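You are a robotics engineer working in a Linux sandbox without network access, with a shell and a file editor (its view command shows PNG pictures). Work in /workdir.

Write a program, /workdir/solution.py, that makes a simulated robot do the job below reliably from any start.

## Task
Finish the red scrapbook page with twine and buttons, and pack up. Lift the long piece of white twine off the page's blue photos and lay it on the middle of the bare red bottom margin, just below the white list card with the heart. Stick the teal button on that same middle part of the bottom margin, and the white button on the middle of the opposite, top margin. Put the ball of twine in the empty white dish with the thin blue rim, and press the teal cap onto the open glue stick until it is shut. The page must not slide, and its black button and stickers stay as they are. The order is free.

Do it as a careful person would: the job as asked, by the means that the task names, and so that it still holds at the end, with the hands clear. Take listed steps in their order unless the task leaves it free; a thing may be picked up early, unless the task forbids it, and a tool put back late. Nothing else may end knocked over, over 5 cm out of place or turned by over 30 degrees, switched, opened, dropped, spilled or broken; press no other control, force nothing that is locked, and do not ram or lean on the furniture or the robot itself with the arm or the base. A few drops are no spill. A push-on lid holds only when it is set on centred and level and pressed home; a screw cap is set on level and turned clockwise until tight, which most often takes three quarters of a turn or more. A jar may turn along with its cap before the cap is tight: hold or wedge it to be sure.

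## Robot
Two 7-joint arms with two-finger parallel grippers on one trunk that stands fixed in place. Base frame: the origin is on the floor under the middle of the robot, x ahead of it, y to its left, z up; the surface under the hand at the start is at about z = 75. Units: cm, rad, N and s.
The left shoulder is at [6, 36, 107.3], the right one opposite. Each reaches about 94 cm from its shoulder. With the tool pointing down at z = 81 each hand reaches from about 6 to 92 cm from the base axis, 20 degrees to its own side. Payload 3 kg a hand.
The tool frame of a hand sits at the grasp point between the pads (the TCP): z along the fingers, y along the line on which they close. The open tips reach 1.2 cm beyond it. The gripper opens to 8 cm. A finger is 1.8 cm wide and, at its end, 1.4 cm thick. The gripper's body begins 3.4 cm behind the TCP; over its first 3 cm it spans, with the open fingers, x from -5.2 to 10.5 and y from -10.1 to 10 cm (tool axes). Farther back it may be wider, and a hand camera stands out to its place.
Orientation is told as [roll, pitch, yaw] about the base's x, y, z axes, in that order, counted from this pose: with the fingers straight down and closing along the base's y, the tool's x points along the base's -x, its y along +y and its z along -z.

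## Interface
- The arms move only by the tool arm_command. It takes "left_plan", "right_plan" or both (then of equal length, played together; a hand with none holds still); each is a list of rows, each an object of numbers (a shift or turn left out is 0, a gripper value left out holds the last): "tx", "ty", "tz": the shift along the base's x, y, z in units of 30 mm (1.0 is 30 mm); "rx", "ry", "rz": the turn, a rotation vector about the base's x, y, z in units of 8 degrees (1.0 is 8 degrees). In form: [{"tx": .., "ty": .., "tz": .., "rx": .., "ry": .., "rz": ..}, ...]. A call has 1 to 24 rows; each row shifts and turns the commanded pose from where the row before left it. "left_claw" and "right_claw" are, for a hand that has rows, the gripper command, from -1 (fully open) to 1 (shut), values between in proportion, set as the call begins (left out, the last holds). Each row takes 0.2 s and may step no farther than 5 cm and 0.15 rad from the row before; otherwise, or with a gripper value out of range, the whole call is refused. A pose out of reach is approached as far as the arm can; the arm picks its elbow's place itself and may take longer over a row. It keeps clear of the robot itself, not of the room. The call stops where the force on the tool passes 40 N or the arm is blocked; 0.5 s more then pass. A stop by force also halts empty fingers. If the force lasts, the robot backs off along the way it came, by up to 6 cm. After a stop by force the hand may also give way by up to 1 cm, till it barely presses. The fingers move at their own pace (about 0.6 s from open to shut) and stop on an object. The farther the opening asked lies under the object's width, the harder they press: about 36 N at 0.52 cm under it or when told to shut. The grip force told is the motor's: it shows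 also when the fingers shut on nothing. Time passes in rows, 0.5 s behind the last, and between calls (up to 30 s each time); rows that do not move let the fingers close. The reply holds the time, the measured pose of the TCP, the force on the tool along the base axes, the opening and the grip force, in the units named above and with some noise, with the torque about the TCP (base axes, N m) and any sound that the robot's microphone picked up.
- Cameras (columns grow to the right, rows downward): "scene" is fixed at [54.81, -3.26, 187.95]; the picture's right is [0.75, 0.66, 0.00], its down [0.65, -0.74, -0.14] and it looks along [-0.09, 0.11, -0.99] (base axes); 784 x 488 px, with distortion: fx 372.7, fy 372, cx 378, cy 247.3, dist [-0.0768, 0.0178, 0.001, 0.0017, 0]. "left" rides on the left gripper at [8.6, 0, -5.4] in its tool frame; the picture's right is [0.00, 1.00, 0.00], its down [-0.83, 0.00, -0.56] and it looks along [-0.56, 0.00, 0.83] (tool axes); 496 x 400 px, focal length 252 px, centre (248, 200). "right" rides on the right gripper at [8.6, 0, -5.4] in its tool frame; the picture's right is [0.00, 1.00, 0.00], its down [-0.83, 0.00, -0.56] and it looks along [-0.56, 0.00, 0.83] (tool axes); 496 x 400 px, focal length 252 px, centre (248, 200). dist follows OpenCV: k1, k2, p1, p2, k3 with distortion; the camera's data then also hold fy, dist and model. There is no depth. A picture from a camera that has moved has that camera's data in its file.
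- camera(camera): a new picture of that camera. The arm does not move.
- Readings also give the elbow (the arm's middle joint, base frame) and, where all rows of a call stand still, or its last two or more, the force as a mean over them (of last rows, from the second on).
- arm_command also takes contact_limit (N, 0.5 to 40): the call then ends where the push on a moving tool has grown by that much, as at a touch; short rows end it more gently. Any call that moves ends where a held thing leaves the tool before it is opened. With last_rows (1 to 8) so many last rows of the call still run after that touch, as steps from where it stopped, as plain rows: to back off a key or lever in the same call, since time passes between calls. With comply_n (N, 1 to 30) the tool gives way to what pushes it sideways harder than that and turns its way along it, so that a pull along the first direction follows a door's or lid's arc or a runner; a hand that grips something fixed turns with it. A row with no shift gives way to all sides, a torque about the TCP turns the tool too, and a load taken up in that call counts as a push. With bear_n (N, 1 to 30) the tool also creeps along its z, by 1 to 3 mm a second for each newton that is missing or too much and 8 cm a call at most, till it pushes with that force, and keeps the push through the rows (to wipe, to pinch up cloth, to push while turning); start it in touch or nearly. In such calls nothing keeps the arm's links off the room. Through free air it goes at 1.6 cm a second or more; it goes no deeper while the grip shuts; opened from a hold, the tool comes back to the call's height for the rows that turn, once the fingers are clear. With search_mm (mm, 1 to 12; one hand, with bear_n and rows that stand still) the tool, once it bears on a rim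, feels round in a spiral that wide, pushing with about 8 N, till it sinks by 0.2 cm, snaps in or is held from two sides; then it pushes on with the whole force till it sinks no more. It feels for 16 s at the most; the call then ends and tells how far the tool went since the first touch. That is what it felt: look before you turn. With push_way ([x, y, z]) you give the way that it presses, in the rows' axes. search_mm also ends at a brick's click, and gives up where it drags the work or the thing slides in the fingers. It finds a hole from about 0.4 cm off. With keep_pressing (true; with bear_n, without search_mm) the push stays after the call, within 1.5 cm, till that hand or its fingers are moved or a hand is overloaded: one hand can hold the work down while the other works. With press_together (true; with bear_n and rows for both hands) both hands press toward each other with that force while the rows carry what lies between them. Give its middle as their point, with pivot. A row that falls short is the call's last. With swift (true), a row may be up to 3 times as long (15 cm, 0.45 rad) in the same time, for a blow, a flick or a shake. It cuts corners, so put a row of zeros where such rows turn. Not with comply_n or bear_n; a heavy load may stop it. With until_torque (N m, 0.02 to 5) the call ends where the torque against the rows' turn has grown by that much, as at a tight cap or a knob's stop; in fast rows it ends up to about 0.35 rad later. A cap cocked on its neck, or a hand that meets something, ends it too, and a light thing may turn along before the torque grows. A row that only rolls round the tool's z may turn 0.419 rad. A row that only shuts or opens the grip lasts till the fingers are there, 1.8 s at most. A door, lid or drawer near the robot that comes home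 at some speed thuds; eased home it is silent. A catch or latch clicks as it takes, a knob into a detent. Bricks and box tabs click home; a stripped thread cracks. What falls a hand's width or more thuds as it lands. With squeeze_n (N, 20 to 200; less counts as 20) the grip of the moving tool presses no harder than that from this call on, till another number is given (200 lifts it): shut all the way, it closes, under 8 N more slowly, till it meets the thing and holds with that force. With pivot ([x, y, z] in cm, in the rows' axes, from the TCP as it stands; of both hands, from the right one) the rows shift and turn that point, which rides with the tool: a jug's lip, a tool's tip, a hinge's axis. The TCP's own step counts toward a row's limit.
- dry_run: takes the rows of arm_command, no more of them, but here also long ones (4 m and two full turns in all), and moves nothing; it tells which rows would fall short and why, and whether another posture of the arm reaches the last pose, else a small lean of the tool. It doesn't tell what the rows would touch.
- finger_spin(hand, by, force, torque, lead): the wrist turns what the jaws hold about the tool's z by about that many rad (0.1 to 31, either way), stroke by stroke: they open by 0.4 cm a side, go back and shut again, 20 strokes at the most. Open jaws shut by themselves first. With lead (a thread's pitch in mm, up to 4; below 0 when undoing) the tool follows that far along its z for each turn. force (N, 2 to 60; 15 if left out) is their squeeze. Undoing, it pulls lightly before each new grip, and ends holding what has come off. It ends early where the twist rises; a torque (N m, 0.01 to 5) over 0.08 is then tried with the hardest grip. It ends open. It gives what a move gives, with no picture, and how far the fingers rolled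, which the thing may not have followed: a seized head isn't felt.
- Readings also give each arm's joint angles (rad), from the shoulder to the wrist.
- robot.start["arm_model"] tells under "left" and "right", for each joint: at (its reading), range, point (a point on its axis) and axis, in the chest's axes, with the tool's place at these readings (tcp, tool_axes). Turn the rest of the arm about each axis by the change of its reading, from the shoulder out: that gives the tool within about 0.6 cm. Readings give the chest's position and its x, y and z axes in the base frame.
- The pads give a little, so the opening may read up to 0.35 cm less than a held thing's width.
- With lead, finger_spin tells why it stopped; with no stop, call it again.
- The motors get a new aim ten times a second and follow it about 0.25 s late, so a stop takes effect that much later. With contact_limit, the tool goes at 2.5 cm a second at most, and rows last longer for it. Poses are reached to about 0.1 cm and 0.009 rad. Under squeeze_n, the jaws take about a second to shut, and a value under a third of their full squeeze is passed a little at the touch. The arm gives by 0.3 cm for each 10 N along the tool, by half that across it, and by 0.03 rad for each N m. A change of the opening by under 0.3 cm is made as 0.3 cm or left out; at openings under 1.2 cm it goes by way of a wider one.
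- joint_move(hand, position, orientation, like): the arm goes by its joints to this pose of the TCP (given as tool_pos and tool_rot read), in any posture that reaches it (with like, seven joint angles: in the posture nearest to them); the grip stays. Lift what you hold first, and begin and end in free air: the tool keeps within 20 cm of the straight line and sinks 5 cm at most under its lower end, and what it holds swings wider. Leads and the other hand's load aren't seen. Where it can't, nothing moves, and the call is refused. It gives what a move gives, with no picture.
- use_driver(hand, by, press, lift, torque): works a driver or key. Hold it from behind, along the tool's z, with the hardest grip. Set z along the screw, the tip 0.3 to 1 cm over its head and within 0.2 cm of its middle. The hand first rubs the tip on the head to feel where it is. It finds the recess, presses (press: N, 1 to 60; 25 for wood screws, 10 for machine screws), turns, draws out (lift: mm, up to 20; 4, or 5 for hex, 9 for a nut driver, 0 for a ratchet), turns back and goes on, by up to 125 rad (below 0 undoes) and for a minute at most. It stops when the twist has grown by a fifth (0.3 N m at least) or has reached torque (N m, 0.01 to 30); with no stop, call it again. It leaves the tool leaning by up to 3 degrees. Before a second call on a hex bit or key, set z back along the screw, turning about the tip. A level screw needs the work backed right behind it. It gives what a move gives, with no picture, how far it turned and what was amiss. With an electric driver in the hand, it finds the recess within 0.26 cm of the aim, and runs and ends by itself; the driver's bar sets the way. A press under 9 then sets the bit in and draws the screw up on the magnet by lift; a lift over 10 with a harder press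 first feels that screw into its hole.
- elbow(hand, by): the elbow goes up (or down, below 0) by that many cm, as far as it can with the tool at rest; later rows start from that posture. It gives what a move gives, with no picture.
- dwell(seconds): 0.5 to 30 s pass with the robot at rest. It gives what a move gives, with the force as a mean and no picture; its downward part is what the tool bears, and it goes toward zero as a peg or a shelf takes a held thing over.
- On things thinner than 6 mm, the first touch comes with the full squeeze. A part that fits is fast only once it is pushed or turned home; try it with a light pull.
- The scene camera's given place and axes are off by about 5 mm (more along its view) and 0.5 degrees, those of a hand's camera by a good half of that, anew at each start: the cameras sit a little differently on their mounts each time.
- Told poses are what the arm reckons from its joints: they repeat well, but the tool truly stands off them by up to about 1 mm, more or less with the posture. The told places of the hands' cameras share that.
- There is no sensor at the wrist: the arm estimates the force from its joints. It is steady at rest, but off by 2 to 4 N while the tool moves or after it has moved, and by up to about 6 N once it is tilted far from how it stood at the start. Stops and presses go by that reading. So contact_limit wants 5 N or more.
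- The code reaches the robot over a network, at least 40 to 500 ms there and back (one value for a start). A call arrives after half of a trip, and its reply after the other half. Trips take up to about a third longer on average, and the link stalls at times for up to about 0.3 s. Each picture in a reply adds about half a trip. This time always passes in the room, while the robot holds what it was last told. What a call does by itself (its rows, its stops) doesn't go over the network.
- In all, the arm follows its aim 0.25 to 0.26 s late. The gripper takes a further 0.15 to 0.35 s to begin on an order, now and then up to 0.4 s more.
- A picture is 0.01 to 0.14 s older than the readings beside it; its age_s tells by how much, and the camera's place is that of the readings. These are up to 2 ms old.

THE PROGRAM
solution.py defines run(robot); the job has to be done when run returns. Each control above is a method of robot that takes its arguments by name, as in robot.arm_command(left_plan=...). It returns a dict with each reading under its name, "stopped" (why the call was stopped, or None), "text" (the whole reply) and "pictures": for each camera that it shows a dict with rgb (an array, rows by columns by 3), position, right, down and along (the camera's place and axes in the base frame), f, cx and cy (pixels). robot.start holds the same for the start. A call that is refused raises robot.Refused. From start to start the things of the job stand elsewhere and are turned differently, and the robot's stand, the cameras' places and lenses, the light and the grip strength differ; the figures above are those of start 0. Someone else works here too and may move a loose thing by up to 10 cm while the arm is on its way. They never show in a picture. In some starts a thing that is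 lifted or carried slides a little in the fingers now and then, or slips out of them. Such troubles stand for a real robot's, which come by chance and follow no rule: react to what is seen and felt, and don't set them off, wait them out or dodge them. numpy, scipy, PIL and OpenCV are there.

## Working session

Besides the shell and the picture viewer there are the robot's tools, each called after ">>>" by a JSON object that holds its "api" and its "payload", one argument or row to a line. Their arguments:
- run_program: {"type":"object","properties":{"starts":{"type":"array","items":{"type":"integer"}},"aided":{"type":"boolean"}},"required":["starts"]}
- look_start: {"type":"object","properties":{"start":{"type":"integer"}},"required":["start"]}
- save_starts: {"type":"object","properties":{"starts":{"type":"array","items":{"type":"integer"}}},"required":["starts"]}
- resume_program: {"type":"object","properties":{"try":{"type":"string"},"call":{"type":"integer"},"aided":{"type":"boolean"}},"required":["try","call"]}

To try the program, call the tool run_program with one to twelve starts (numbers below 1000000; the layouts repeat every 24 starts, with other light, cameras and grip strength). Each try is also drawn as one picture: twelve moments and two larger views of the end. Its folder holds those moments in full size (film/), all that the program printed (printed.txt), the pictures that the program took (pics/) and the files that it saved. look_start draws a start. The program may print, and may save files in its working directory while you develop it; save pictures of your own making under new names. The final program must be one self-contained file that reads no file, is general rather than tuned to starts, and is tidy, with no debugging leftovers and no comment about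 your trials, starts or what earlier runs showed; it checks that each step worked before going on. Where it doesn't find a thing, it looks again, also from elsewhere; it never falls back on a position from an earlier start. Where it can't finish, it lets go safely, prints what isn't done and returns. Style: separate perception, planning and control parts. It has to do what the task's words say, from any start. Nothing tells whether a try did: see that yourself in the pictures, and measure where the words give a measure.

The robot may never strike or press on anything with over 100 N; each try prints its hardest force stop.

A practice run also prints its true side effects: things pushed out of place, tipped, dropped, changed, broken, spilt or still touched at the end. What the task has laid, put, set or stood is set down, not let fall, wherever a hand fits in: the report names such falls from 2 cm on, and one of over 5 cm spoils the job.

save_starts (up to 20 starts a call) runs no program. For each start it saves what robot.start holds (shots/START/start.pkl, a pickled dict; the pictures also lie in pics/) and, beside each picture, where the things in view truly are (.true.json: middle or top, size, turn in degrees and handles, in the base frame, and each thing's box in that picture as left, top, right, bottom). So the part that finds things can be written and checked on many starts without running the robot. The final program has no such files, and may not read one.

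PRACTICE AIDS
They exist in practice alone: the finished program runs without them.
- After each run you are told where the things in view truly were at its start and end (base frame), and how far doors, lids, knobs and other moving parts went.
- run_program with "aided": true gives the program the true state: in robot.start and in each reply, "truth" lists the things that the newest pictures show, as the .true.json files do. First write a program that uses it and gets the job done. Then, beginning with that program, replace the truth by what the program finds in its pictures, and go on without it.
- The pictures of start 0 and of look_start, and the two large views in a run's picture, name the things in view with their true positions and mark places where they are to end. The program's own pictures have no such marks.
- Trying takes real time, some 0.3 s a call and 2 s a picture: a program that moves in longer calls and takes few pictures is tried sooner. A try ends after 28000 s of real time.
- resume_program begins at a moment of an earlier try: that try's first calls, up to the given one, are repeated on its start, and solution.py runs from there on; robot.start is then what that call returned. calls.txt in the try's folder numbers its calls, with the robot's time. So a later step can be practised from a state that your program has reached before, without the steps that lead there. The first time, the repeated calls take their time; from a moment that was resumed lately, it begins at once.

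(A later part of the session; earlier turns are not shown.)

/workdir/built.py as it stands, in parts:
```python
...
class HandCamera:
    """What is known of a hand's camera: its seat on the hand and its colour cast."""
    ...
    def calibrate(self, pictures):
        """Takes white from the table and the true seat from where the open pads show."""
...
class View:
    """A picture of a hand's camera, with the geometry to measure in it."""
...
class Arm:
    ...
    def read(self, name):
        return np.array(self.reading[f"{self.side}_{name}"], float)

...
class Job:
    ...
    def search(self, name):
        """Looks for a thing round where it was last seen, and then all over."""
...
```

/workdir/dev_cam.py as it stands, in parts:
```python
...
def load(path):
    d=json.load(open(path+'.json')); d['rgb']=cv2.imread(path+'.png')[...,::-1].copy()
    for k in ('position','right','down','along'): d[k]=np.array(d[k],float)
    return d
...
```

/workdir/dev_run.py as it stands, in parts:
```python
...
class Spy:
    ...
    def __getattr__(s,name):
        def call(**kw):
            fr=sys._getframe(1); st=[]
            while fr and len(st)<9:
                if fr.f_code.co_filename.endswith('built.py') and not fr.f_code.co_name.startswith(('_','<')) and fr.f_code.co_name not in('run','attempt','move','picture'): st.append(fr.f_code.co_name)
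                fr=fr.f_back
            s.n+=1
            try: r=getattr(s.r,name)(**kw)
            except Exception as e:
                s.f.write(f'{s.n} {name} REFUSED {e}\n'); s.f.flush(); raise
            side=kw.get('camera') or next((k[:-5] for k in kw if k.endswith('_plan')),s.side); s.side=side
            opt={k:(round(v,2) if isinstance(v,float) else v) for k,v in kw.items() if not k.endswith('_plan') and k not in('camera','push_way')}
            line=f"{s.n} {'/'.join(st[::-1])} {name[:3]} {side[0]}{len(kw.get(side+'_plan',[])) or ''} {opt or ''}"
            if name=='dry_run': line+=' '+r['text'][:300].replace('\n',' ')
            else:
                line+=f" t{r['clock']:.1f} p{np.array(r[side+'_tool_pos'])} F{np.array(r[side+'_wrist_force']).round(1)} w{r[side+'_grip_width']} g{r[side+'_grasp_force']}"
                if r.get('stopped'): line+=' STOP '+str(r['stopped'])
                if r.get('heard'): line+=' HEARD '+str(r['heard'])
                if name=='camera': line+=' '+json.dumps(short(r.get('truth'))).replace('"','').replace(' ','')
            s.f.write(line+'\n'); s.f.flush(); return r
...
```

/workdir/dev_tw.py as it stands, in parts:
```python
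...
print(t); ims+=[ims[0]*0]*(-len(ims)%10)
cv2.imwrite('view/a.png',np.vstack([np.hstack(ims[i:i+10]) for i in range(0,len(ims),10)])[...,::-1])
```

```bash
cd /workdir && cat runs/016_start0/log.txt | cut -c1-250 | head -8; sed -i "s/            if name=='dry_run': line+=/            if name=='camera' and 'clock' not in r: line+=' '+json.dumps(short(r.get('truth'))).replace('\"','').replace(' ','')\n            elif name=='dry_run': line+=/" dev_run.py; grep -n "camera" dev_run.py
```

```text
1 survey/use/rest/travel arm l13  t3.2 p[ 37.96  49.99 108.25] F[-0.2  0.2 -0.4] w8.0 g0.0
2 survey/use/rest/travel arm r13  t6.4 p[ 38.02 -49.97 108.3 ] F[ 1.  -1.1 -1. ] w8.0 g0.0
3 survey/grip arm l1 {'squeeze_n': 200, 'left_claw': -1.0} t7.3 p[ 37.99  50.06 108.31] F[-1.5  0.5  1.6] w8.0 g0.0
4 survey/travel arm l9  t9.7 p[42.09 45.02 95.78] F[-0.3 -1.7  1.5] w8.0 g0.0
Traceback (most recent call last):
  File "/workdir/dev_run.py", line 60, in run
    try: B.run(spy)
         ~~~~~^^^^^
24:            side=kw.get('camera') or next((k[:-5] for k in kw if k.endswith('_plan')),s.side); s.side=side
25:            opt={k:(round(v,2) if isinstance(v,float) else v) for k,v in kw.items() if not k.endswith('_plan') and k not in('camera','push_way')}
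27:            if name=='camera' and 'clock' not in r: line+=' '+json.dumps(short(r.get('truth'))).replace('"','').replace(' ','')
33:                if name=='camera': line+=' '+json.dumps(short(r.get('truth'))).replace('"','').replace(' ','')
```

>>> {"api": "run_program", "payload": {
  "starts": [0],
  "aided": true
}}

```text
start 0: the program ran to its end; ended at 700 s after 331 calls; force stops 0; side effects: none; picture: runs/017_start0/film.png
truly, at the start (base frame, cm): long piece of twine middle [67.8, -3.1, 75.5]; page bottom margin top [56.8, 5.4, 75.0], turned -95.0 degrees; self-adhesive button middle [47.9, -3.6, 75.3], turned -9.0 degrees; page top margin top [82.5, -0.4, 75.0], turned -95.0 degrees; self-adhesive button middle [40.6, 12.3, 75.3], turned 81.0 degrees; ball of twine middle [43.7, 24.4, 78.3], turned 23.0 degrees; bead dish middle [40.9, 46.6, 76.2], turned -70.0 degrees; glue stick middle [37.7, -15.9, 79.1], turned -59.0 degrees; self-adhesive button middle [67.0, -28.5, 75.3], turned -90.0 degrees; self-adhesive button middle [67.5, -33.5, 75.3], turned -65.0 degrees; card middle [76.0, -33.0, 75.0], turned -86.0 degrees; glue stick cap middle [42.0, -24.0, 76.7], turned -90.0 degrees; ticket booth sticker middle [68.3, -8.1, 75.6], turned -90.0 degrees; brown tape roll middle [68.7, 28.6, 75.3], turned -90.0 degrees; paper film frame middle [63.2, 35.6, 75.3], its own corners [[61.7, 36.1, 75.2], [62.1, 34.4, 75.2], [64.6, 35.1, 75.3], [64.2, 36.9, 75.3]], 100% lying open; film strip paper middle [59.3, 33.9, 75.0], its own corners [[56.6, 34.8, 75.0], [57.7, 31.6, 75.0], [62.0, 33.1, 75.0], [61.0, 36.3, 75.0]], 100% lying open
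truly, at the end (base frame, cm): long piece of twine middle [55.8, 5.2, 75.1]; page bottom margin top [56.9, 5.4, 75.0], turned -95.0 degrees; self-adhesive button middle [47.9, -3.6, 75.3], turned -9.0 degrees; page top margin top [82.6, -0.4, 75.0], turned -95.0 degrees; self-adhesive button middle [57.7, 1.4, 75.5], turned 111.0 degrees; glue stick middle [37.7, -15.9, 79.1], turned -59.0 degrees; self-adhesive button middle [62.2, 7.5, 75.4], turned -70.0 degrees; short piece of twine middle [64.1, 8.7, 75.3]; heart sticker middle [65.3, 4.9, 75.2], turned -90.0 degrees; scrapbook page middle [69.7, 2.9, 75.2], turned -95.0 degrees; ticket booth sticker middle [68.4, -8.2, 75.6], turned -90.0 degrees; brown tape roll middle [68.7, 28.6, 75.3], turned -90.0 degrees; glue stick cap middle [42.1, -23.9, 76.7], turned -89.0 degrees; star sticker middle [80.4, 9.9, 75.3], turned -90.0 degrees; round paper tag middle [62.7, 37.9, 75.3], its own corners [[60.8, 39.8, 75.2], [60.7, 35.8, 75.3], [64.7, 36.0, 75.4], [64.7, 40.1, 75.3]], 100% lying open; card strip middle [58.0, -56.5, 75.0], turned -93.0 degrees
truly, parts that move: punch lever turns from -14 (shut) to 0 (open) degrees: -14 at the start, -14 to -14 on the way, -14 at the end; punch ram slides from -1 (shut) to 14 (open) mm: 12.2 at the start, 12.2 to 12.2 on the way, 12.2 at the end
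To put the ball in the dish: it does not look done.
To put the ball in the dish: the dish is not to be seen.
To put the ball in the dish: the dish is not to be seen.
To put the ball in the dish: the dish is not to be seen.
To shut the glue stick: the cap did not go over the neck of the stick.
To shut the glue stick: the cap did not go over the neck of the stick.
To shut the glue stick: the cap did not go over the neck of the stick.
To shut the glue stick: the cap did not go over the neck of the stick.
/workdir/built.py:252: RuntimeWarning: divide by zero encountered in divide
  return np.clip((value - none) / (full - none), 0, 1)
/workdir/built.py:252: RuntimeWarning: invalid value encountered in divide
  return np.clip((value - none) / (full - none), 0, 1)
To lay the twine: it does not look done.
To stick on the teal button: the left hand did not get to [45.   5.1 80.7]: it fell short.
To stick on the teal button: the left hand did not get to [57.8  1.4 81.3]: it fell short.
To stick on the teal button: the left hand did not get to [57.8  1.4 81.3]: it fell short.
To stick on the teal button: the left hand did not get to [57.8  1.4 81.3]: it fell short.
To stick on the white button: the left hand did not get to [ 38.   50.  108.3]: it fell short.
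To stick on the white button: the left hand did not get to [ 38.   50.  108.3]: it fell short.
To stick on the white button: the left hand did not get to [ 38.   50.  108.3]: it fell short.
To stick on the white button: the left hand did not get to [ 38.   50.  108.3]: it fell short.
CRASH Trouble('the left hand did not get to [ 38.   50.  108.3]: it fell short')
```

```bash
cd /workdir && sed -n 20,125p runs/017_start0/log.txt | cut -c1-230 | sed 's/pack_ball\///; s/shut_stick\///' | head -60
```

```text
20 survey/travel arm r8  t33.3 p[ 42.07 -31.99  95.76] F[ 1.1 -0.6  1.4] w8.0 g0.0
21 survey cam r  {twine:[67.8,-3.1,75.5],white:[47.9,-3.6,75.3],teal:[40.6,12.3,75.3],ball:[43.7,24.4,78.3],dish:[40.9,46.6,76.2],stick:[37.7,-15.9,79.1],cap:[42.0,-24.0,76.7]}
   most_agreed [43.74 24.49] of 10
   most_agreed [40.84 46.67] of 2
   most_agreed [ 37.99 -15.96] of 6
   most_agreed [ 42.21 -23.95] of 4
   most_agreed [40.69 12.31] of 4
   most_agreed [48.   -3.57] of 4
22 inspect/look_down_on/arm_for/use/rest/travel arm r10  t48.2 p[ 38.03 -50.01 108.28] F[-0.2  0.4  0.9] w8.0 g0.1
23 inspect/look_down_on/travel arm l10  t50.8 p[44.8  47.84 82.15] F[ 1.9 -1.2 -2.4] w8.0 g0.1
24 inspect/look_down_on/look cam l  {twine:[67.8,-3.1,75.5],white:[47.9,-3.6,75.3],teal:[40.6,12.3,75.3],ball:[43.7,24.4,78.3],dish:[40.9,46.6,76.2],stick:[37.7,-15.9,79.1]}
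   find dish [40.83 46.62] 1.00
25 pick_up/approach/choose_transfer/travel arm l14  t54.7 p[43.74 24.48 85.11] F[ 0.9 -1.1  2.4] w8.0 g0.0
26 pick_up/approach/choose_transfer/reaches dry l5  every row is in reach
27 pick_up/approach/grip arm l1 {'squeeze_n': 200, 'left_claw': -1.0} t55.7 p[43.73 24.49 85.12] F[ 0.7 -1.2  2.4] w8.0 g0.1
28 pick_up/approach/look cam l  {twine:[67.8,-3.1,75.5],white:[47.9,-3.6,75.3],teal:[40.6,12.3,75.3],ball:[43.7,24.4,78.3],dish:[40.9,46.6,76.2],stick:[37.7,-15.9,79.1]}
   find ball [43.54 24.43] 1.00
29 pick_up/approach/travel arm l3  t57.1 p[43.51 24.44 85.13] F[ 1.3 -1.4  0.7] w8.0 g0.0
30 pick_up/approach/look cam l  {twine:[67.8,-3.1,75.5],white:[47.9,-3.6,75.3],teal:[40.6,12.3,75.3],ball:[43.7,24.4,78.3],dish:[40.9,46.6,76.2],stick:[37.7,-15.9,79.1]}
   find ball [43.55 24.45] 1.00
31 pick_up/descend arm l17 {'contact_limit': 8.0} t61.4 p[43.51 24.41 79.12] F[-0.6 -0.4 -0.6] w8.0 g0.1
32 pick_up/grip arm l1 {'squeeze_n': 20, 'left_claw': 1.0} t63.2 p[43.51 24.39 79.13] F[-0.7 -0.4 -0.4] w6.2 g18.3
33 pick_up/carry arm l6  t65.0 p[43.52 24.44 83.17] F[-0.1 -1.2 -1.8] w6.08 g19.2
34 pick_up/carry arm l14  t68.4 p[40.84 46.64 83.17] F[ 0.3 -1.9 -0.7] w6.08 g19.1
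35 look cam l  {twine:[67.8,-3.1,75.5],white:[47.9,-3.6,75.3],teal:[40.6,12.3,75.3],ball:[41.0,46.7,82.3],dish:[40.9,46.6,76.2],stick:[37.7,-15.9,79.1]}
   find_dish [40.87 46.57] 1.00.
36 travel arm l3  t69.9 p[40.84 46.63 83.15] F[-0.5 -1.9 -2. ] w6.08 g18.8
37 set_down/descend arm l6 {'contact_limit': 8.0} t71.7 p[40.85 46.6  81.96] F[ 0.1 -1.3  0.7] w6.08 g19.3
38 set_down/lower_to_touch arm l24 {'contact_limit': 5.0} t77.2 p[40.82 46.59 80.3 ] F[ 0.5 -2.3 -0.5] w6.08 g18.9
39 set_down/lower_to_touch arm l20 {'contact_limit': 5.0} t79.3 p[40.81 46.56 79.92] F[ 0.1 -0.4 -0.9] w6.08 g19.2 STOP stopped in row 7 (left hand): the force on the tool changed by as much as was asked; the commanded p
40 let_go/grip arm l1 {'squeeze_n': 200, 'left_claw': -1.0} t80.5 p[40.8  46.56 79.92] F[ 0.  -0.6 -1. ] w7.98 g0.0
41 let_go arm l11  t83.4 p[40.83 46.55 85.94] F[-1.3 -1.4 -0.6] w7.98 g0.1
42 ball_is_packed/look_down_on/travel arm l9  t85.8 p[44.77 47.74 89.75] F[-1.3  0.1  0.4] w7.98 g0.0
43 ball_is_packed/look_down_on/look cam l  {twine:[67.8,-3.1,75.5],white:[47.9,-3.6,75.3],teal:[40.6,12.3,75.3],ball:[41.0,46.6,79.1],dish:[40.9,46.6,76.2],stick:[37.7,-15.9,79.1]}
   find_dish .
44 inspect/look_down_on/travel arm l6  t87.9 p[44.81 47.79 82.07] F[-3.5 -1.2  0.1] w7.98 g0.1
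45 inspect/look_down_on/look cam l  {twine:[67.8,-3.1,75.5],white:[47.9,-3.6,75.3],teal:[40.6,12.3,75.3],ball:[41.0,46.6,79.1],dish:[40.9,46.6,76.2],stick:[37.7,-15.9,79.1]}
   find dish 
46 inspect/search/look_down_on/travel arm l6  t90.0 p[40.67 47.87 91.71] F[-1.2 -2.  -1.1] w7.98 g0.1
47 inspect/search/look_down_on/look cam l  {twine:[67.8,-3.1,75.5],white:[47.9,-3.6,75.3],teal:[40.6,12.3,75.3],ball:[41.0,46.6,79.1],dish:[40.9,46.6,76.2],stick:[37.7,-15.9,79.1]}
48 inspect/search/look_down_on/travel arm l7  t92.2 p[47.6  55.26 91.75] F[-0.4  0.1  0.7] w7.98 g0.1
49 inspect/search/look_down_on/look cam l  {twine:[67.8,-3.1,75.5],white:[47.9,-3.6,75.3],teal:[40.6,12.3,75.3],ball:[41.0,46.6,79.1],dish:[40.9,46.6,76.2],stick:[37.7,-15.9,79.1]}
50 inspect/search/look_down_on/travel arm l8  t94.6 p[47.91 39.95 91.72] F[0.1 0.4 0.8] w7.98 g0.0
51 inspect/search/look_down_on/look cam l  {twine:[67.8,-3.1,75.5],white:[47.9,-3.6,75.3],teal:[40.6,12.3,75.3],ball:[41.0,46.6,79.1],dish:[40.9,46.6,76.2],stick:[37.7,-15.9,79.1]}
   most_agreed None of 0
52 inspect/search/survey/grip arm l1 {'squeeze_n': 200, 'left_claw': -1.0} t96.4 p[47.91 39.96 91.72] F[0.  0.1 0.8] w7.98 g0.0
53 inspect/search/survey/travel arm l6  t98.2 p[42.05 44.92 95.72] F[-0.1 -1.   0.4] w7.98 g0.1
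54 inspect/search/survey cam l  {twine:[67.8,-3.1,75.5],white:[47.9,-3.6,75.3],teal:[40.6,12.3,75.3],ball:[41.0,46.6,79.1],dish:[40.9,46.6,76.2],stick:[37.7,-15.9,79.1]}
55 inspect/search/survey/travel arm l8  t100.6 p[58.07 45.04 95.71] F[ 0.5 -2.   0. ] w7.98 g0.1
56 inspect/search/survey cam l  {twine:[67.8,-3.1,75.5],white:[47.9,-3.6,75.3],teal:[40.6,12.3,75.3],ball:[41.0,46.6,79.1],dish:[40.9,46.6,76.2],stick:[37.7,-15.9,79.1]}
57 inspect/search/survey/travel arm l11  t103.6 p[58.04 18.01 95.66] F[ 0.5 -2.5 -1. ] w7.98 g0.0
58 inspect/search/survey cam l  {twine:[67.8,-3.1,75.5],white:[47.9,-3.6,75.3],teal:[40.6,12.3,75.3],ball:[41.0,46.6,79.1],dish:[40.9,46.6,76.2],stick:[37.7,-15.9,79.1]}
59 inspect/search/survey/travel arm l8  t106.0 p[42.1  18.03 95.75] F[ 0.4 -1.3  0.3] w7.98 g0.0
60 inspect/search/survey cam l  {twine:[67.8,-3.1,75.5],white:[47.9,-3.6,75.3],teal:[40.6,12.3,75.3],ball:[41.0,46.6,79.1],dish:[40.9,46.6,76.2],stick:[37.7,-15.9,79.1]}
61 inspect/search/survey/use/rest/travel arm l13  t109.5 p[ 38.01  50.03 108.36] F[ 0.3 -1.9  1.2] w7.98 g0.0
62 inspect/search/survey/grip arm r1 {'squeeze_n': 200, 'right_claw': -1.0} t110.3 p[ 38.03 -50.02 108.28] F[0.1 0.2 0.3] w8.0 g0.2
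63 inspect/search/survey/travel arm r16  t114.2 p[42.02 -8.02 95.67] F[ 0.  -1.8  0.8] w8.0 g0.1
64 inspect/search/survey cam r  {twine:[67.8,-3.1,75.5],white:[47.9,-3.6,75.3],teal:[40.6,12.3,75.3],ball:[41.0,46.6,79.1],dish:[40.9,46.6,76.2],stick:[37.7,-15.9,79.1],cap:[42.0,-24.0,76.7],page:[69.6,3.0,75.2]}
65 inspect/search/survey/travel arm r8  t116.6 p[58.16 -7.98 95.67] F[-0.2 -1.1  0.8] w8.0 g0.0
66 inspect/search/survey cam r  {twine:[67.8,-3.1,75.5],white:[47.9,-3.6,75.3],teal:[40.6,12.3,75.3],ball:[41.0,46.6,79.1],dish:[40.9,46.6,76.2],stick:[37.7,-15.9,79.1],page:[69.6,3.0,75.2],cap:[42.0,-24.0,76.7]}
```

```bash
cd /workdir && cat > dev_log.py <<'E'
import sys,re
d=sys.argv[1]; a=int(sys.argv[2]) if len(sys.argv)>2 else 0; b=int(sys.argv[3]) if len(sys.argv)>3 else 9999; pat=sys.argv[4] if len(sys.argv)>4 else ''
if not d.startswith('runs'): d='runs/'+d.replace('_','_start')
last={}; n=0
for l in open(d+'/log.txt'):
    l=l.rstrip(); m=re.match(r'(\d+) (\S*) (.*)',l)
    if m:
        n=int(m[1]); rest=m[3]; st=m[2].split('/')
        if rest.startswith('cam'):
            tr=dict(re.findall(r'(\w+):(\[[^\]]*\])',rest)); ch={k:v for k,v in tr.items() if last.get(k)!=v}; last.update(tr)
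            rest=rest[:5]+' '+' '.join(k+v for k,v in ch.items())
        rest=rest.replace('arm ','').replace("'squeeze_n': ",'sq').replace("'contact_limit': ",'cl').replace("'left_claw': ",'').replace("'right_claw': ",'')
        rest=re.sub(r'STOP stopped in row (\d+) \(\w+ hand\): the force on the tool changed by as much as was asked.*?( HEARD|$)',r'TOUCH\1\2',rest)
        rest=re.sub(r'\s+',' ',rest).replace('[ ','[').replace(' ]',']'); rest=re.sub(r' g[\d.]+','',rest)
        l=f"{n} {'/'.join(st[-2:])} {rest}"; full=m[2]+l
    else: full=l; l=re.sub(r'\s+',' ',l)
    if a<=n<=b and re.search(pat,full): print(l[:260])
E
python dev_log.py 017_0 115 160 '' | tail -48
```

```text
 find cap [ 42.08 -23.97] 0.87
125 pick_up/descend r15 {cl8.0} t208.3 p[42.07 -23.97 78.06] F[0.8 -0.9 0.2] w4.6
126 pick_up/grip r1 {sq25, 1.0} t210.0 p[42.07 -23.97 78.06] F[0.9 -0.9 0.3] w2.44
127 pick_up/carry r14 t213.4 p[42.05 -23.97 87.46] F[0.7 -0.5 -0.4] w2.44
128 pick_up/carry r10 t216.1 p[37.84 -15.92 87.46] F[1.2 -1.4 -0.7] w2.44
129 line_up_cap/look cam r cap[37.8,-16.0,86.2]
 find_held_cap (array([ 0.3 , 0.18, -3.27]), array([-0.23, -0.15, 0.96]))
 find stick [ 37.69 -15.94] 0.86
130 line_up_cap/travel r3 t217.5 p[37.3 -16.11 87.44] F[0.9 0.3 0.2] w2.44
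131 line_up_cap/look cam r cap[37.3,-16.2,86.1]
 find_held_cap (array([ 0.46, 0.25, -3.46]), array([-0.28, -0.18, 0.94]))
 find stick [ 37.7 -15.95] 0.87
132 line_up_cap/travel r3 t219.0 p[37.13 -16.13 87.44] F[1.8 -1.4 -0.2] w2.44
133 line_up_cap/look cam r cap[37.1,-16.2,86.1]
 find_held_cap (array([ 0.38, 0.21, -3.46]), array([-0.14, -0.09, 0.99]))
 find stick [ 37.68 -15.97] 0.89
134 line_up_cap/travel r3 t220.4 p[37.21 -16.22 87.43] F[1.2 -0.6 -0.2] w2.44
135 line_up_cap/look cam r cap[37.2,-16.3,86.1]
 find_held_cap (array([ 0.43, 0.23, -3.45]), array([-0.23, -0.15, 0.96]))
 find stick [ 37.7 -15.95] 0.88
136 shut_stick/lower_to_touch r24 {cl5.0} t225.6 p[37.24 -16.22 86.25] F[0.8 0.9 1.4] w2.44 TOUCH21
137 recover/carry r4 t227.0 p[37.2 -16.25 88.35] F[0.8 -0.1 -0.8] w2.44
138 recover/carry r10 t229.6 p[41.98 -23.98 88.39] F[-0.5 0.3 0.2] w2.44
139 recover/lower_to_touch r24 {cl5.0} t235.1 p[42. -23.98 86.71] F[0.8 0.2 0.6] w2.44
140 recover/lower_to_touch r24 {cl5.0} t240.5 p[41.97 -23.95 85.01] F[0.2 -1.4 0.] w2.44
141 recover/lower_to_touch r24 {cl5.0} t245.9 p[41.99 -23.96 83.4] F[-0.1 -0.6 0.1] w2.44
142 recover/lower_to_touch r24 {cl5.0} t251.4 p[42. -23.96 81.64] F[0.4 0.1 0.5] w2.44
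143 recover/lower_to_touch r24 {cl5.0} t256.8 p[41.98 -23.97 79.97] F[0. -0.9 -0.8] w2.44
144 recover/lower_to_touch r24 {cl5.0} t262.2 p[41.97 -23.96 78.32] F[0.6 -1.2 0.2] w2.44
145 recover/lower_to_touch r24 {cl5.0} t264.1 p[42.01 -23.96 78.05] F[0.3 -0.6 0.2] w2.44 TOUCH6
146 let_go/grip r1 {sq200, -0.15} t265.5 p[42.02 -23.96 78.06] F[0.4 -1. 0.3] w4.64
147 recover/let_go r10 t268.2 p[41.97 -23.97 83.02] F[0.7 -1.1 -1.5] w4.64
148 recover/grip r1 {sq200, -0.41} t269.6 p[41.97 -23.96 83.02] F[0.4 -1.2 -1.3] w5.64
149 recover/back_off r12 t272.6 p[41.96 -23.98 90.03] F[0.3 -0.4 -1.5] w5.64
150 look_down_on/travel r13 t275.9 p[41.2 -13.78 87.93] F[1.9 -0.8 1.1] w5.64
151 look_down_on/grip r1 {sq200, -1.0} t277.5 p[41.2 -13.79 87.93] F[1.8 -0.8 1.] w8.0
152 look_down_on/look cam r cap[42.0,-24.0,76.7]
 find stick [ 37.82 -15.87] 0.65
153 choose_transfer/travel r14 t281.2 p[41.98 -23.96 83.02] F[0.5 -0.6 -0.4] w8.0
154 choose_transfer/reaches dry r5 every row is in reach
155 approach/grip r1 {sq200, -0.15} t282.5 p[41.97 -23.96 83.02] F[0.3 -0.6 -0.2] w4.6
156 approach/look cam r 
 find cap [ 42.03 -23.96] 0.87
157 approach/travel r3 t283.9 p[42.05 -23.96 82.91] F[0.7 -0.3 -0.2] w4.6
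158 approach/look cam r 
 find cap [ 42.02 -23.96] 0.87
159 pick_up/descend r15 {cl8.0} t287.8 p[42.09 -23.96 78.06] F[0.4 -0.8 0.6] w4.6
160 pick_up/grip r1 {sq25, 1.0} t289.6 p[42.09 -23.96 78.06] F[0.2 -0.7 0.7] w2.44
```

```bash
cd /workdir && cat > dev_show.py <<'E'
import sys,cv2,numpy as np,glob
# dev_show.py run_start call call ... [--z zoom --c x0,y0,x1,y1]
a=sys.argv[1:]; z=1; crop=None; cols=3
if '--z' in a: i=a.index('--z'); z=float(a[i+1]); del a[i:i+2]
if '--n' in a: i=a.index('--n'); cols=int(a[i+1]); del a[i:i+2]
if '--c' in a: i=a.index('--c'); crop=list(map(int,a[i+1].split(','))); del a[i:i+2]
ims=[]
for x in a:
    if '_' in x: d='runs/'+x.replace('_','_start'); continue
    im=cv2.imread(glob.glob(f'{d}/pics/{int(x):03d}_*.png')[0])
    if crop: im=im[crop[1]:crop[3],crop[0]:crop[2]]
    im=cv2.resize(im,None,fx=z,fy=z,interpolation=cv2.INTER_CUBIC); cv2.putText(im,d[5:].replace('start','')+':'+x,(3,14),0,0.45,(0,255,0),1); ims.append(im)
cols=min(cols,len(ims))
while len(ims)%cols: ims.append(ims[0]*0)
cv2.imwrite('view/a.png',np.vstack([np.hstack(ims[i:i+cols]) for i in range(0,len(ims),cols)]))
E
ls runs/017_start0/pics | grep png | tr '\n' ' ' | cut -c1-900; python dev_log.py 017_0 225 999 'twine|button_spot|page' | head -40
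```

```text
000_left.png 000_right.png 000_scene.png 006_left.png 009_left.png 011_left.png 014_left.png 019_right.png 021_right.png 024_right.png 026_right.png 030_left.png 035_left.png 037_left.png 044_left.png 054_left.png 056_left.png 059_left.png 061_left.png 063_left.png 067_left.png 069_left.png 072_left.png 074_left.png 079_right.png 082_right.png 084_right.png 086_right.png 094_left.png 096_left.png 098_left.png 101_left.png 106_right.png 108_right.png 110_right.png 112_right.png 119_left.png 122_left.png 124_left.png 126_left.png 131_right.png 133_right.png 135_right.png 138_right.png 142_right.png 147_right.png 149_right.png 155_right.png 157_right.png 159_right.png 161_right.png 182_right.png 186_right.png 188_right.png 194_right.png 196_right.png 215_right.png 219_right.png 221_right.png 227_right.png 229_right.png 231_right.png 250_right.png 254_right.png 256_right.png 261_right.png 26
241 look_down_on/travel r24 t498.2 p[52.36 -4.88 101.31] F[1.7 -1.8 -1.4] w5.64
242 look_down_on/travel r8 t500.4 p[54.02 -0.06 103.75] F[1.6 -1.9 -1.9] w5.64
243 look_down_on/grip r1 {sq200, -1.0} t501.6 p[54.02 -0.07 103.75] F[1.6 -1.9 -1.8] w8.0
244 look_down_on/look cam r cap[42.1,-23.9,76.7]
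 find_page [69.64 3.2 ] -5.33
245 look_down_on/travel r10 t504.7 p[50.81 5.81 80.67] F[2.2 -0.9 -1.7] w8.0
246 look_down_on/look cam r 
247 look_down_on/travel r11 t507.7 p[61.4 -3.93 83.65] F[1.6 -0.9 -1.3] w8.0
248 look_down_on/look cam r 
249 lay_twine/travel r24 t514.7 p[66.87 -3. 90.02] F[0.3 -1.2 0.1] w8.0
250 lay_twine/travel r6 t516.5 p[67.17 -2.98 80.24] F[0.7 -0.5 0.5] w8.0
251 lay_twine/grip r1 {sq200, 0.75} t518.0 p[67.17 -2.99 80.25] F[0.6 -0.6 0.5] w0.9
252 lay_twine/descend r10 {cl8.0} t520.6 p[67.23 -3. 77.32] F[1.1 0.2 1.] w0.9
253 lay_twine/lower_to_touch r24 {cl5.0} t524.4 p[67.3 -3. 76.6] F[0.8 -0.9 1.3] w0.9 TOUCH16
254 lay_twine/grip r1 {sq200, 1.0} t525.4 p[67.3 -3. 76.62] F[1.8 -0.7 1.3] w0.0
255 lay_twine r13 t528.7 p[67.23 -2.98 89.22] F[1.6 -0.4 -1.5] w0.0
256 lay_twine r21 t533.5 p[57.35 11.99 89.24] F[1.6 -2.2 0.3] w0.0
257 lay_twine r24 t538.9 p[56.71 3.47 76.56] F[1.1 -0.8 0.6] w0.0
258 lay_twine/grip r1 {sq200, 0.75} t540.1 p[56.72 3.47 76.57] F[0.5 -0.8 -0.3] w1.0
259 lay_twine/back_off r10 t542.8 p[56.72 3.39 81.48] F[1.4 0.1 -1.1] w1.0
260 look_down_on/travel r20 t547.4 p[50.86 5.89 80.69] F[1.6 -0.3 -1.6] w1.0
261 look_down_on/grip r1 {sq200, -1.0} t549.0 p[50.86 5.88 80.7] F[1.9 -0.3 -1.1] w8.0
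262 look_down_on/look cam r twine[55.8,5.2,75.1] page[69.7,3.0,75.2]
 find_laid_twine 113 [51.2 26.5]
263 look_down_on/travel r11 t553.8 p[61.42 -3.98 83.73] F[1.9 -1.6 -1.5] w8.0
264 look_down_on/look cam r 
265 lay_twine/travel r24 t560.2 p[68.03 -7.91 90.04] F[0.1 -1.1 -0.6] w8.0
266 lay_twine/travel r19 t564.6 p[72.16 -10.44 80.21] F[1.2 -0.8 0.7] w8.0
267 lay_twine/grip r1 {sq200, 0.75} t566.3 p[72.15 -10.44 80.23] F[1.2 -0.9 1.] w0.96
268 lay_twine/descend r10 {cl8.0} t568.9 p[72.14 -10.38 77.38] F[2.5 -1.1 -0.2] w0.96
269 lay_twine/lower_to_touch r24 {cl5.0} t572.5 p[72.15 -10.35 76.66] F[1.3 0.2 1.4] w0.96 TOUCH15
270 lay_twine/grip r1 {sq200, 1.0} t573.5 p[72.16 -10.35 76.66] F[1.3 -0.8 1.] w0.0
271 lay_twine r13 t576.7 p[72.16 -10.33 89.16] F[-0.8 -0.2 -1.] w0.0
272 lay_twine r24 t582.1 p[63.73 2.32 89.16] F[1.4 -1.4 0.1] w0.0
273 lay_twine r20 t586.8 p[57.41 11.94 89.13] F[1.3 -0.8 -1.] w0.0
274 lay_twine r24 t592.2 p[56.7 3.42 76.59] F[0.3 -0.7 0.3] w0.0
275 lay_twine/grip r1 {sq200, 0.75} t593.4 p[56.7 3.43 76.6] F[0.4 -0.5 0.4] w1.0
276 lay_twine/back_off r10 t596.0 p[56.68 3.41 81.54] F[0.2 0.9 -0.6] w1.0
277 look_down_on/travel r20 t600.7 p[50.84 5.85 80.7] F[1.5 -1.9 -1.] w1.0
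278 look_down_on/grip r1 {sq200, -1.0} t602.3 p[50.84 5.85 80.7] F[1.5 -1.8 -0.8] w8.0
```

```bash
cd /workdir && python - <<'E'
p='dev_show.py'; s=open(p).read()
s=s.replace("    im=cv2.imread(glob.glob(f'{d}/pics/{int(x):03d}_*.png')[0])\n","    im=cv2.imread(picfile(d,int(x)))\n").replace("import sys,cv2,numpy as np,glob\n","import sys,cv2,numpy as np,glob\nfrom dev_pic import picfile\n")
open(p,'w').write(s)
open('dev_pic.py','w').write('''import glob,re,os,json,cv2,numpy as np
def camcalls(d): return [(int(m[1]),m[2],m[3],l) for l in open(d+'/log.txt') if (m:=re.match(r'(\\d+) (\\S*) cam (\\w)',l))]
def picfiles(d): return sorted((f for f in glob.glob(d+'/pics/*.png') if not os.path.basename(f).startswith('000_')),key=lambda f:int(os.path.basename(f).split('_')[0]))
def picfile(d,n): return picfiles(d)[[c[0] for c in camcalls(d)].index(n)]
def loadpic(f):
    p=json.load(open(f[:-4]+'.json')); p['rgb']=cv2.imread(f)[...,::-1].copy(); return p
class Run:
    """Views of a run as the program had them."""
    def __init__(s,d):
        import built as B
        s.d=d=d if d.startswith(('runs','data')) else 'runs/'+d.replace('_','_start'); s.calls=camcalls(d); s.files=dict(zip([c[0] for c in s.calls],picfiles(d))); s.cam={}; s.B=B
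        for side in 'lr':
            s.cam[side]=B.HandCamera(); s.cam[side].calibrate([loadpic(s.files[c[0]]) for c in s.calls if c[2]==side][:4])
        s.w={}; w=8.0; s.truth={}; tr={}
        for l in open(d+'/log.txt'):
            if m:=re.match(r'(\\d+) .* arm .* w([\\d.-]+) g',l): w=float(m[2])
            elif m:=re.match(r'(\\d+) \\S* cam',l):
                s.w[int(m[1])]=w; tr={**tr,**{k:np.array(json.loads(v)) for k,v in re.findall(r'(\\w+):(\\[[^\\]]*\\])',l)}}; s.truth[int(m[1])]=tr
    def where(s,pat): return [c[0] for c in s.calls if re.search(pat,c[1])]
    def view(s,n): return s.B.View(loadpic(s.files[n]),s.cam[next(c[2] for c in s.calls if c[0]==n)],s.w[n])
''')
E
python dev_log.py 017_0 283 335 '' | grep -v '^ ' | cut -c1-150 | awk 'NR<=32'; python dev_show.py 017_0 43 129 135 262
```

```text
283 choose_transfer/reaches dry l4 every row is in reach
284 approach/grip l1 {sq200, 0.0} t618.7 p[40.73 12.2 81.32] F[-0.2 -1.3 0.5] w3.98
285 approach/look cam l 
286 approach/travel l3 t620.2 p[40.53 12.4 81.29] F[-0.6 -0.4 0.4] w3.98
287 approach/look cam l 
288 pick_up/descend l13 {cl8.0} t623.6 p[40.49 12.36 77.34] F[-0.2 -2.2 1.8] w3.98
289 pick_up/lower_to_touch l24 {cl5.0} t628.4 p[40.51 12.36 76.23] F[-0.7 0.4 -0.1] w3.98 TOUCH21
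290 pick_up/back_off l3 t629.7 p[40.53 12.35 76.35] F[-0.2 -1.3 0.6] w3.98
291 pick_up/grip l1 {sq25, 1.0} t631.3 p[40.53 12.34 76.34] F[-0.2 -1.3 0.5] w2.18
292 pick_up/carry l3 t632.5 p[40.5 12.37 78.25] F[0. -0.8 0.5] w2.18
293 pick_up/carry l13 t635.8 p[57.68 1.4 78.23] F[0. 0. 0.1] w2.18
294 set_down/lower_to_touch l24 {cl5.0} t641.2 p[57.68 1.4 76.71] F[-2.1 -1.5 3.2] w2.18
295 set_down/lower_to_touch l18 {cl5.0} t642.6 p[57.66 1.41 76.7] F[-2.4 -1.1 1.6] w2.18 TOUCH4
296 let_go/grip l1 {sq200, 0.2} t643.6 p[57.67 1.41 76.69] F[-2.2 -1.5 1.3] w3.18
297 stick_button/let_go l10 t646.2 p[57.67 1.42 81.65] F[-0.3 -0.5 0.7] w3.18
298 stick_button/grip l1 {sq200, 0.0} t647.5 p[57.66 1.41 81.66] F[0.4 -1.3 0.1] w3.98
299 stick_button/look cam l teal[57.7,1.4,75.5] page[69.7,3.0,75.2]
300 stick_button/grip l1 {sq200, 1.0} t648.9 p[57.66 1.41 81.66] F[0.4 -1.4 0.2] w0.0
301 stick_button/descend l12 {cl8.0} t651.9 p[57.73 1.39 77.92] F[-1.3 -0.6 0.2] w0.0
302 stick_button/lower_to_touch l21 {cl5.0} t655.2 p[57.76 1.4 77.15] F[0.5 -1.5 2.6] w0.0 TOUCH13
303 stick_button/press l8 {'bear_n': 10.0} t657.4 p[57.83 1.36 77.14] F[-2.2 -0.9 10.2] w0.0
304 stick_button/back_off l8 t659.7 p[57.75 1.42 80.78] F[0.7 -1.5 -0.2] w0.0
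305 look_down_on/travel l24 t665.9 p[46.82 4.79 89.84] F[-0.7 -1.3 0.3] w0.0
306 look_down_on/travel l8 t668.5 p[45.28 5.28 80.56] F[-0.2 -1. 0.8] w0.0
307 recover/grip l1 {sq200, 0.75} t669.7 p[45.27 5.29 80.55] F[-0.6 -0.4 1.1] w1.0
308 recover/back_off l16 t673.5 p[45.26 5.31 89.87] F[1.5 -1.5 1.6] w1.0
309 choose_transfer/travel l24 t676.8 p[49.46 4.01 90.12] F[0.4 -3. -0.2] w1.0
310 choose_transfer/travel l8 t677.7 p[49.54 4.11 90.22] F[-1.2 0. -0.9] w1.0
311 recover/grip l1 {sq200, 0.5} t678.9 p[49.51 4.08 90.22] F[-1.5 -0.3 0.4] w2.0
312 recover/back_off l4 t679.7 p[49.48 4.09 90.35] F[-1.6 -0.7 0.9] w2.0
313 choose_transfer/travel l23 t680.8 p[49.44 4.16 90.37] F[-1.5 -1.6 0.3] w2.0
314 recover/grip l1 {sq200, 0.25} t682.0 p[49.44 4.15 90.36] F[-1.6 -1.7 0.1] w3.0
```

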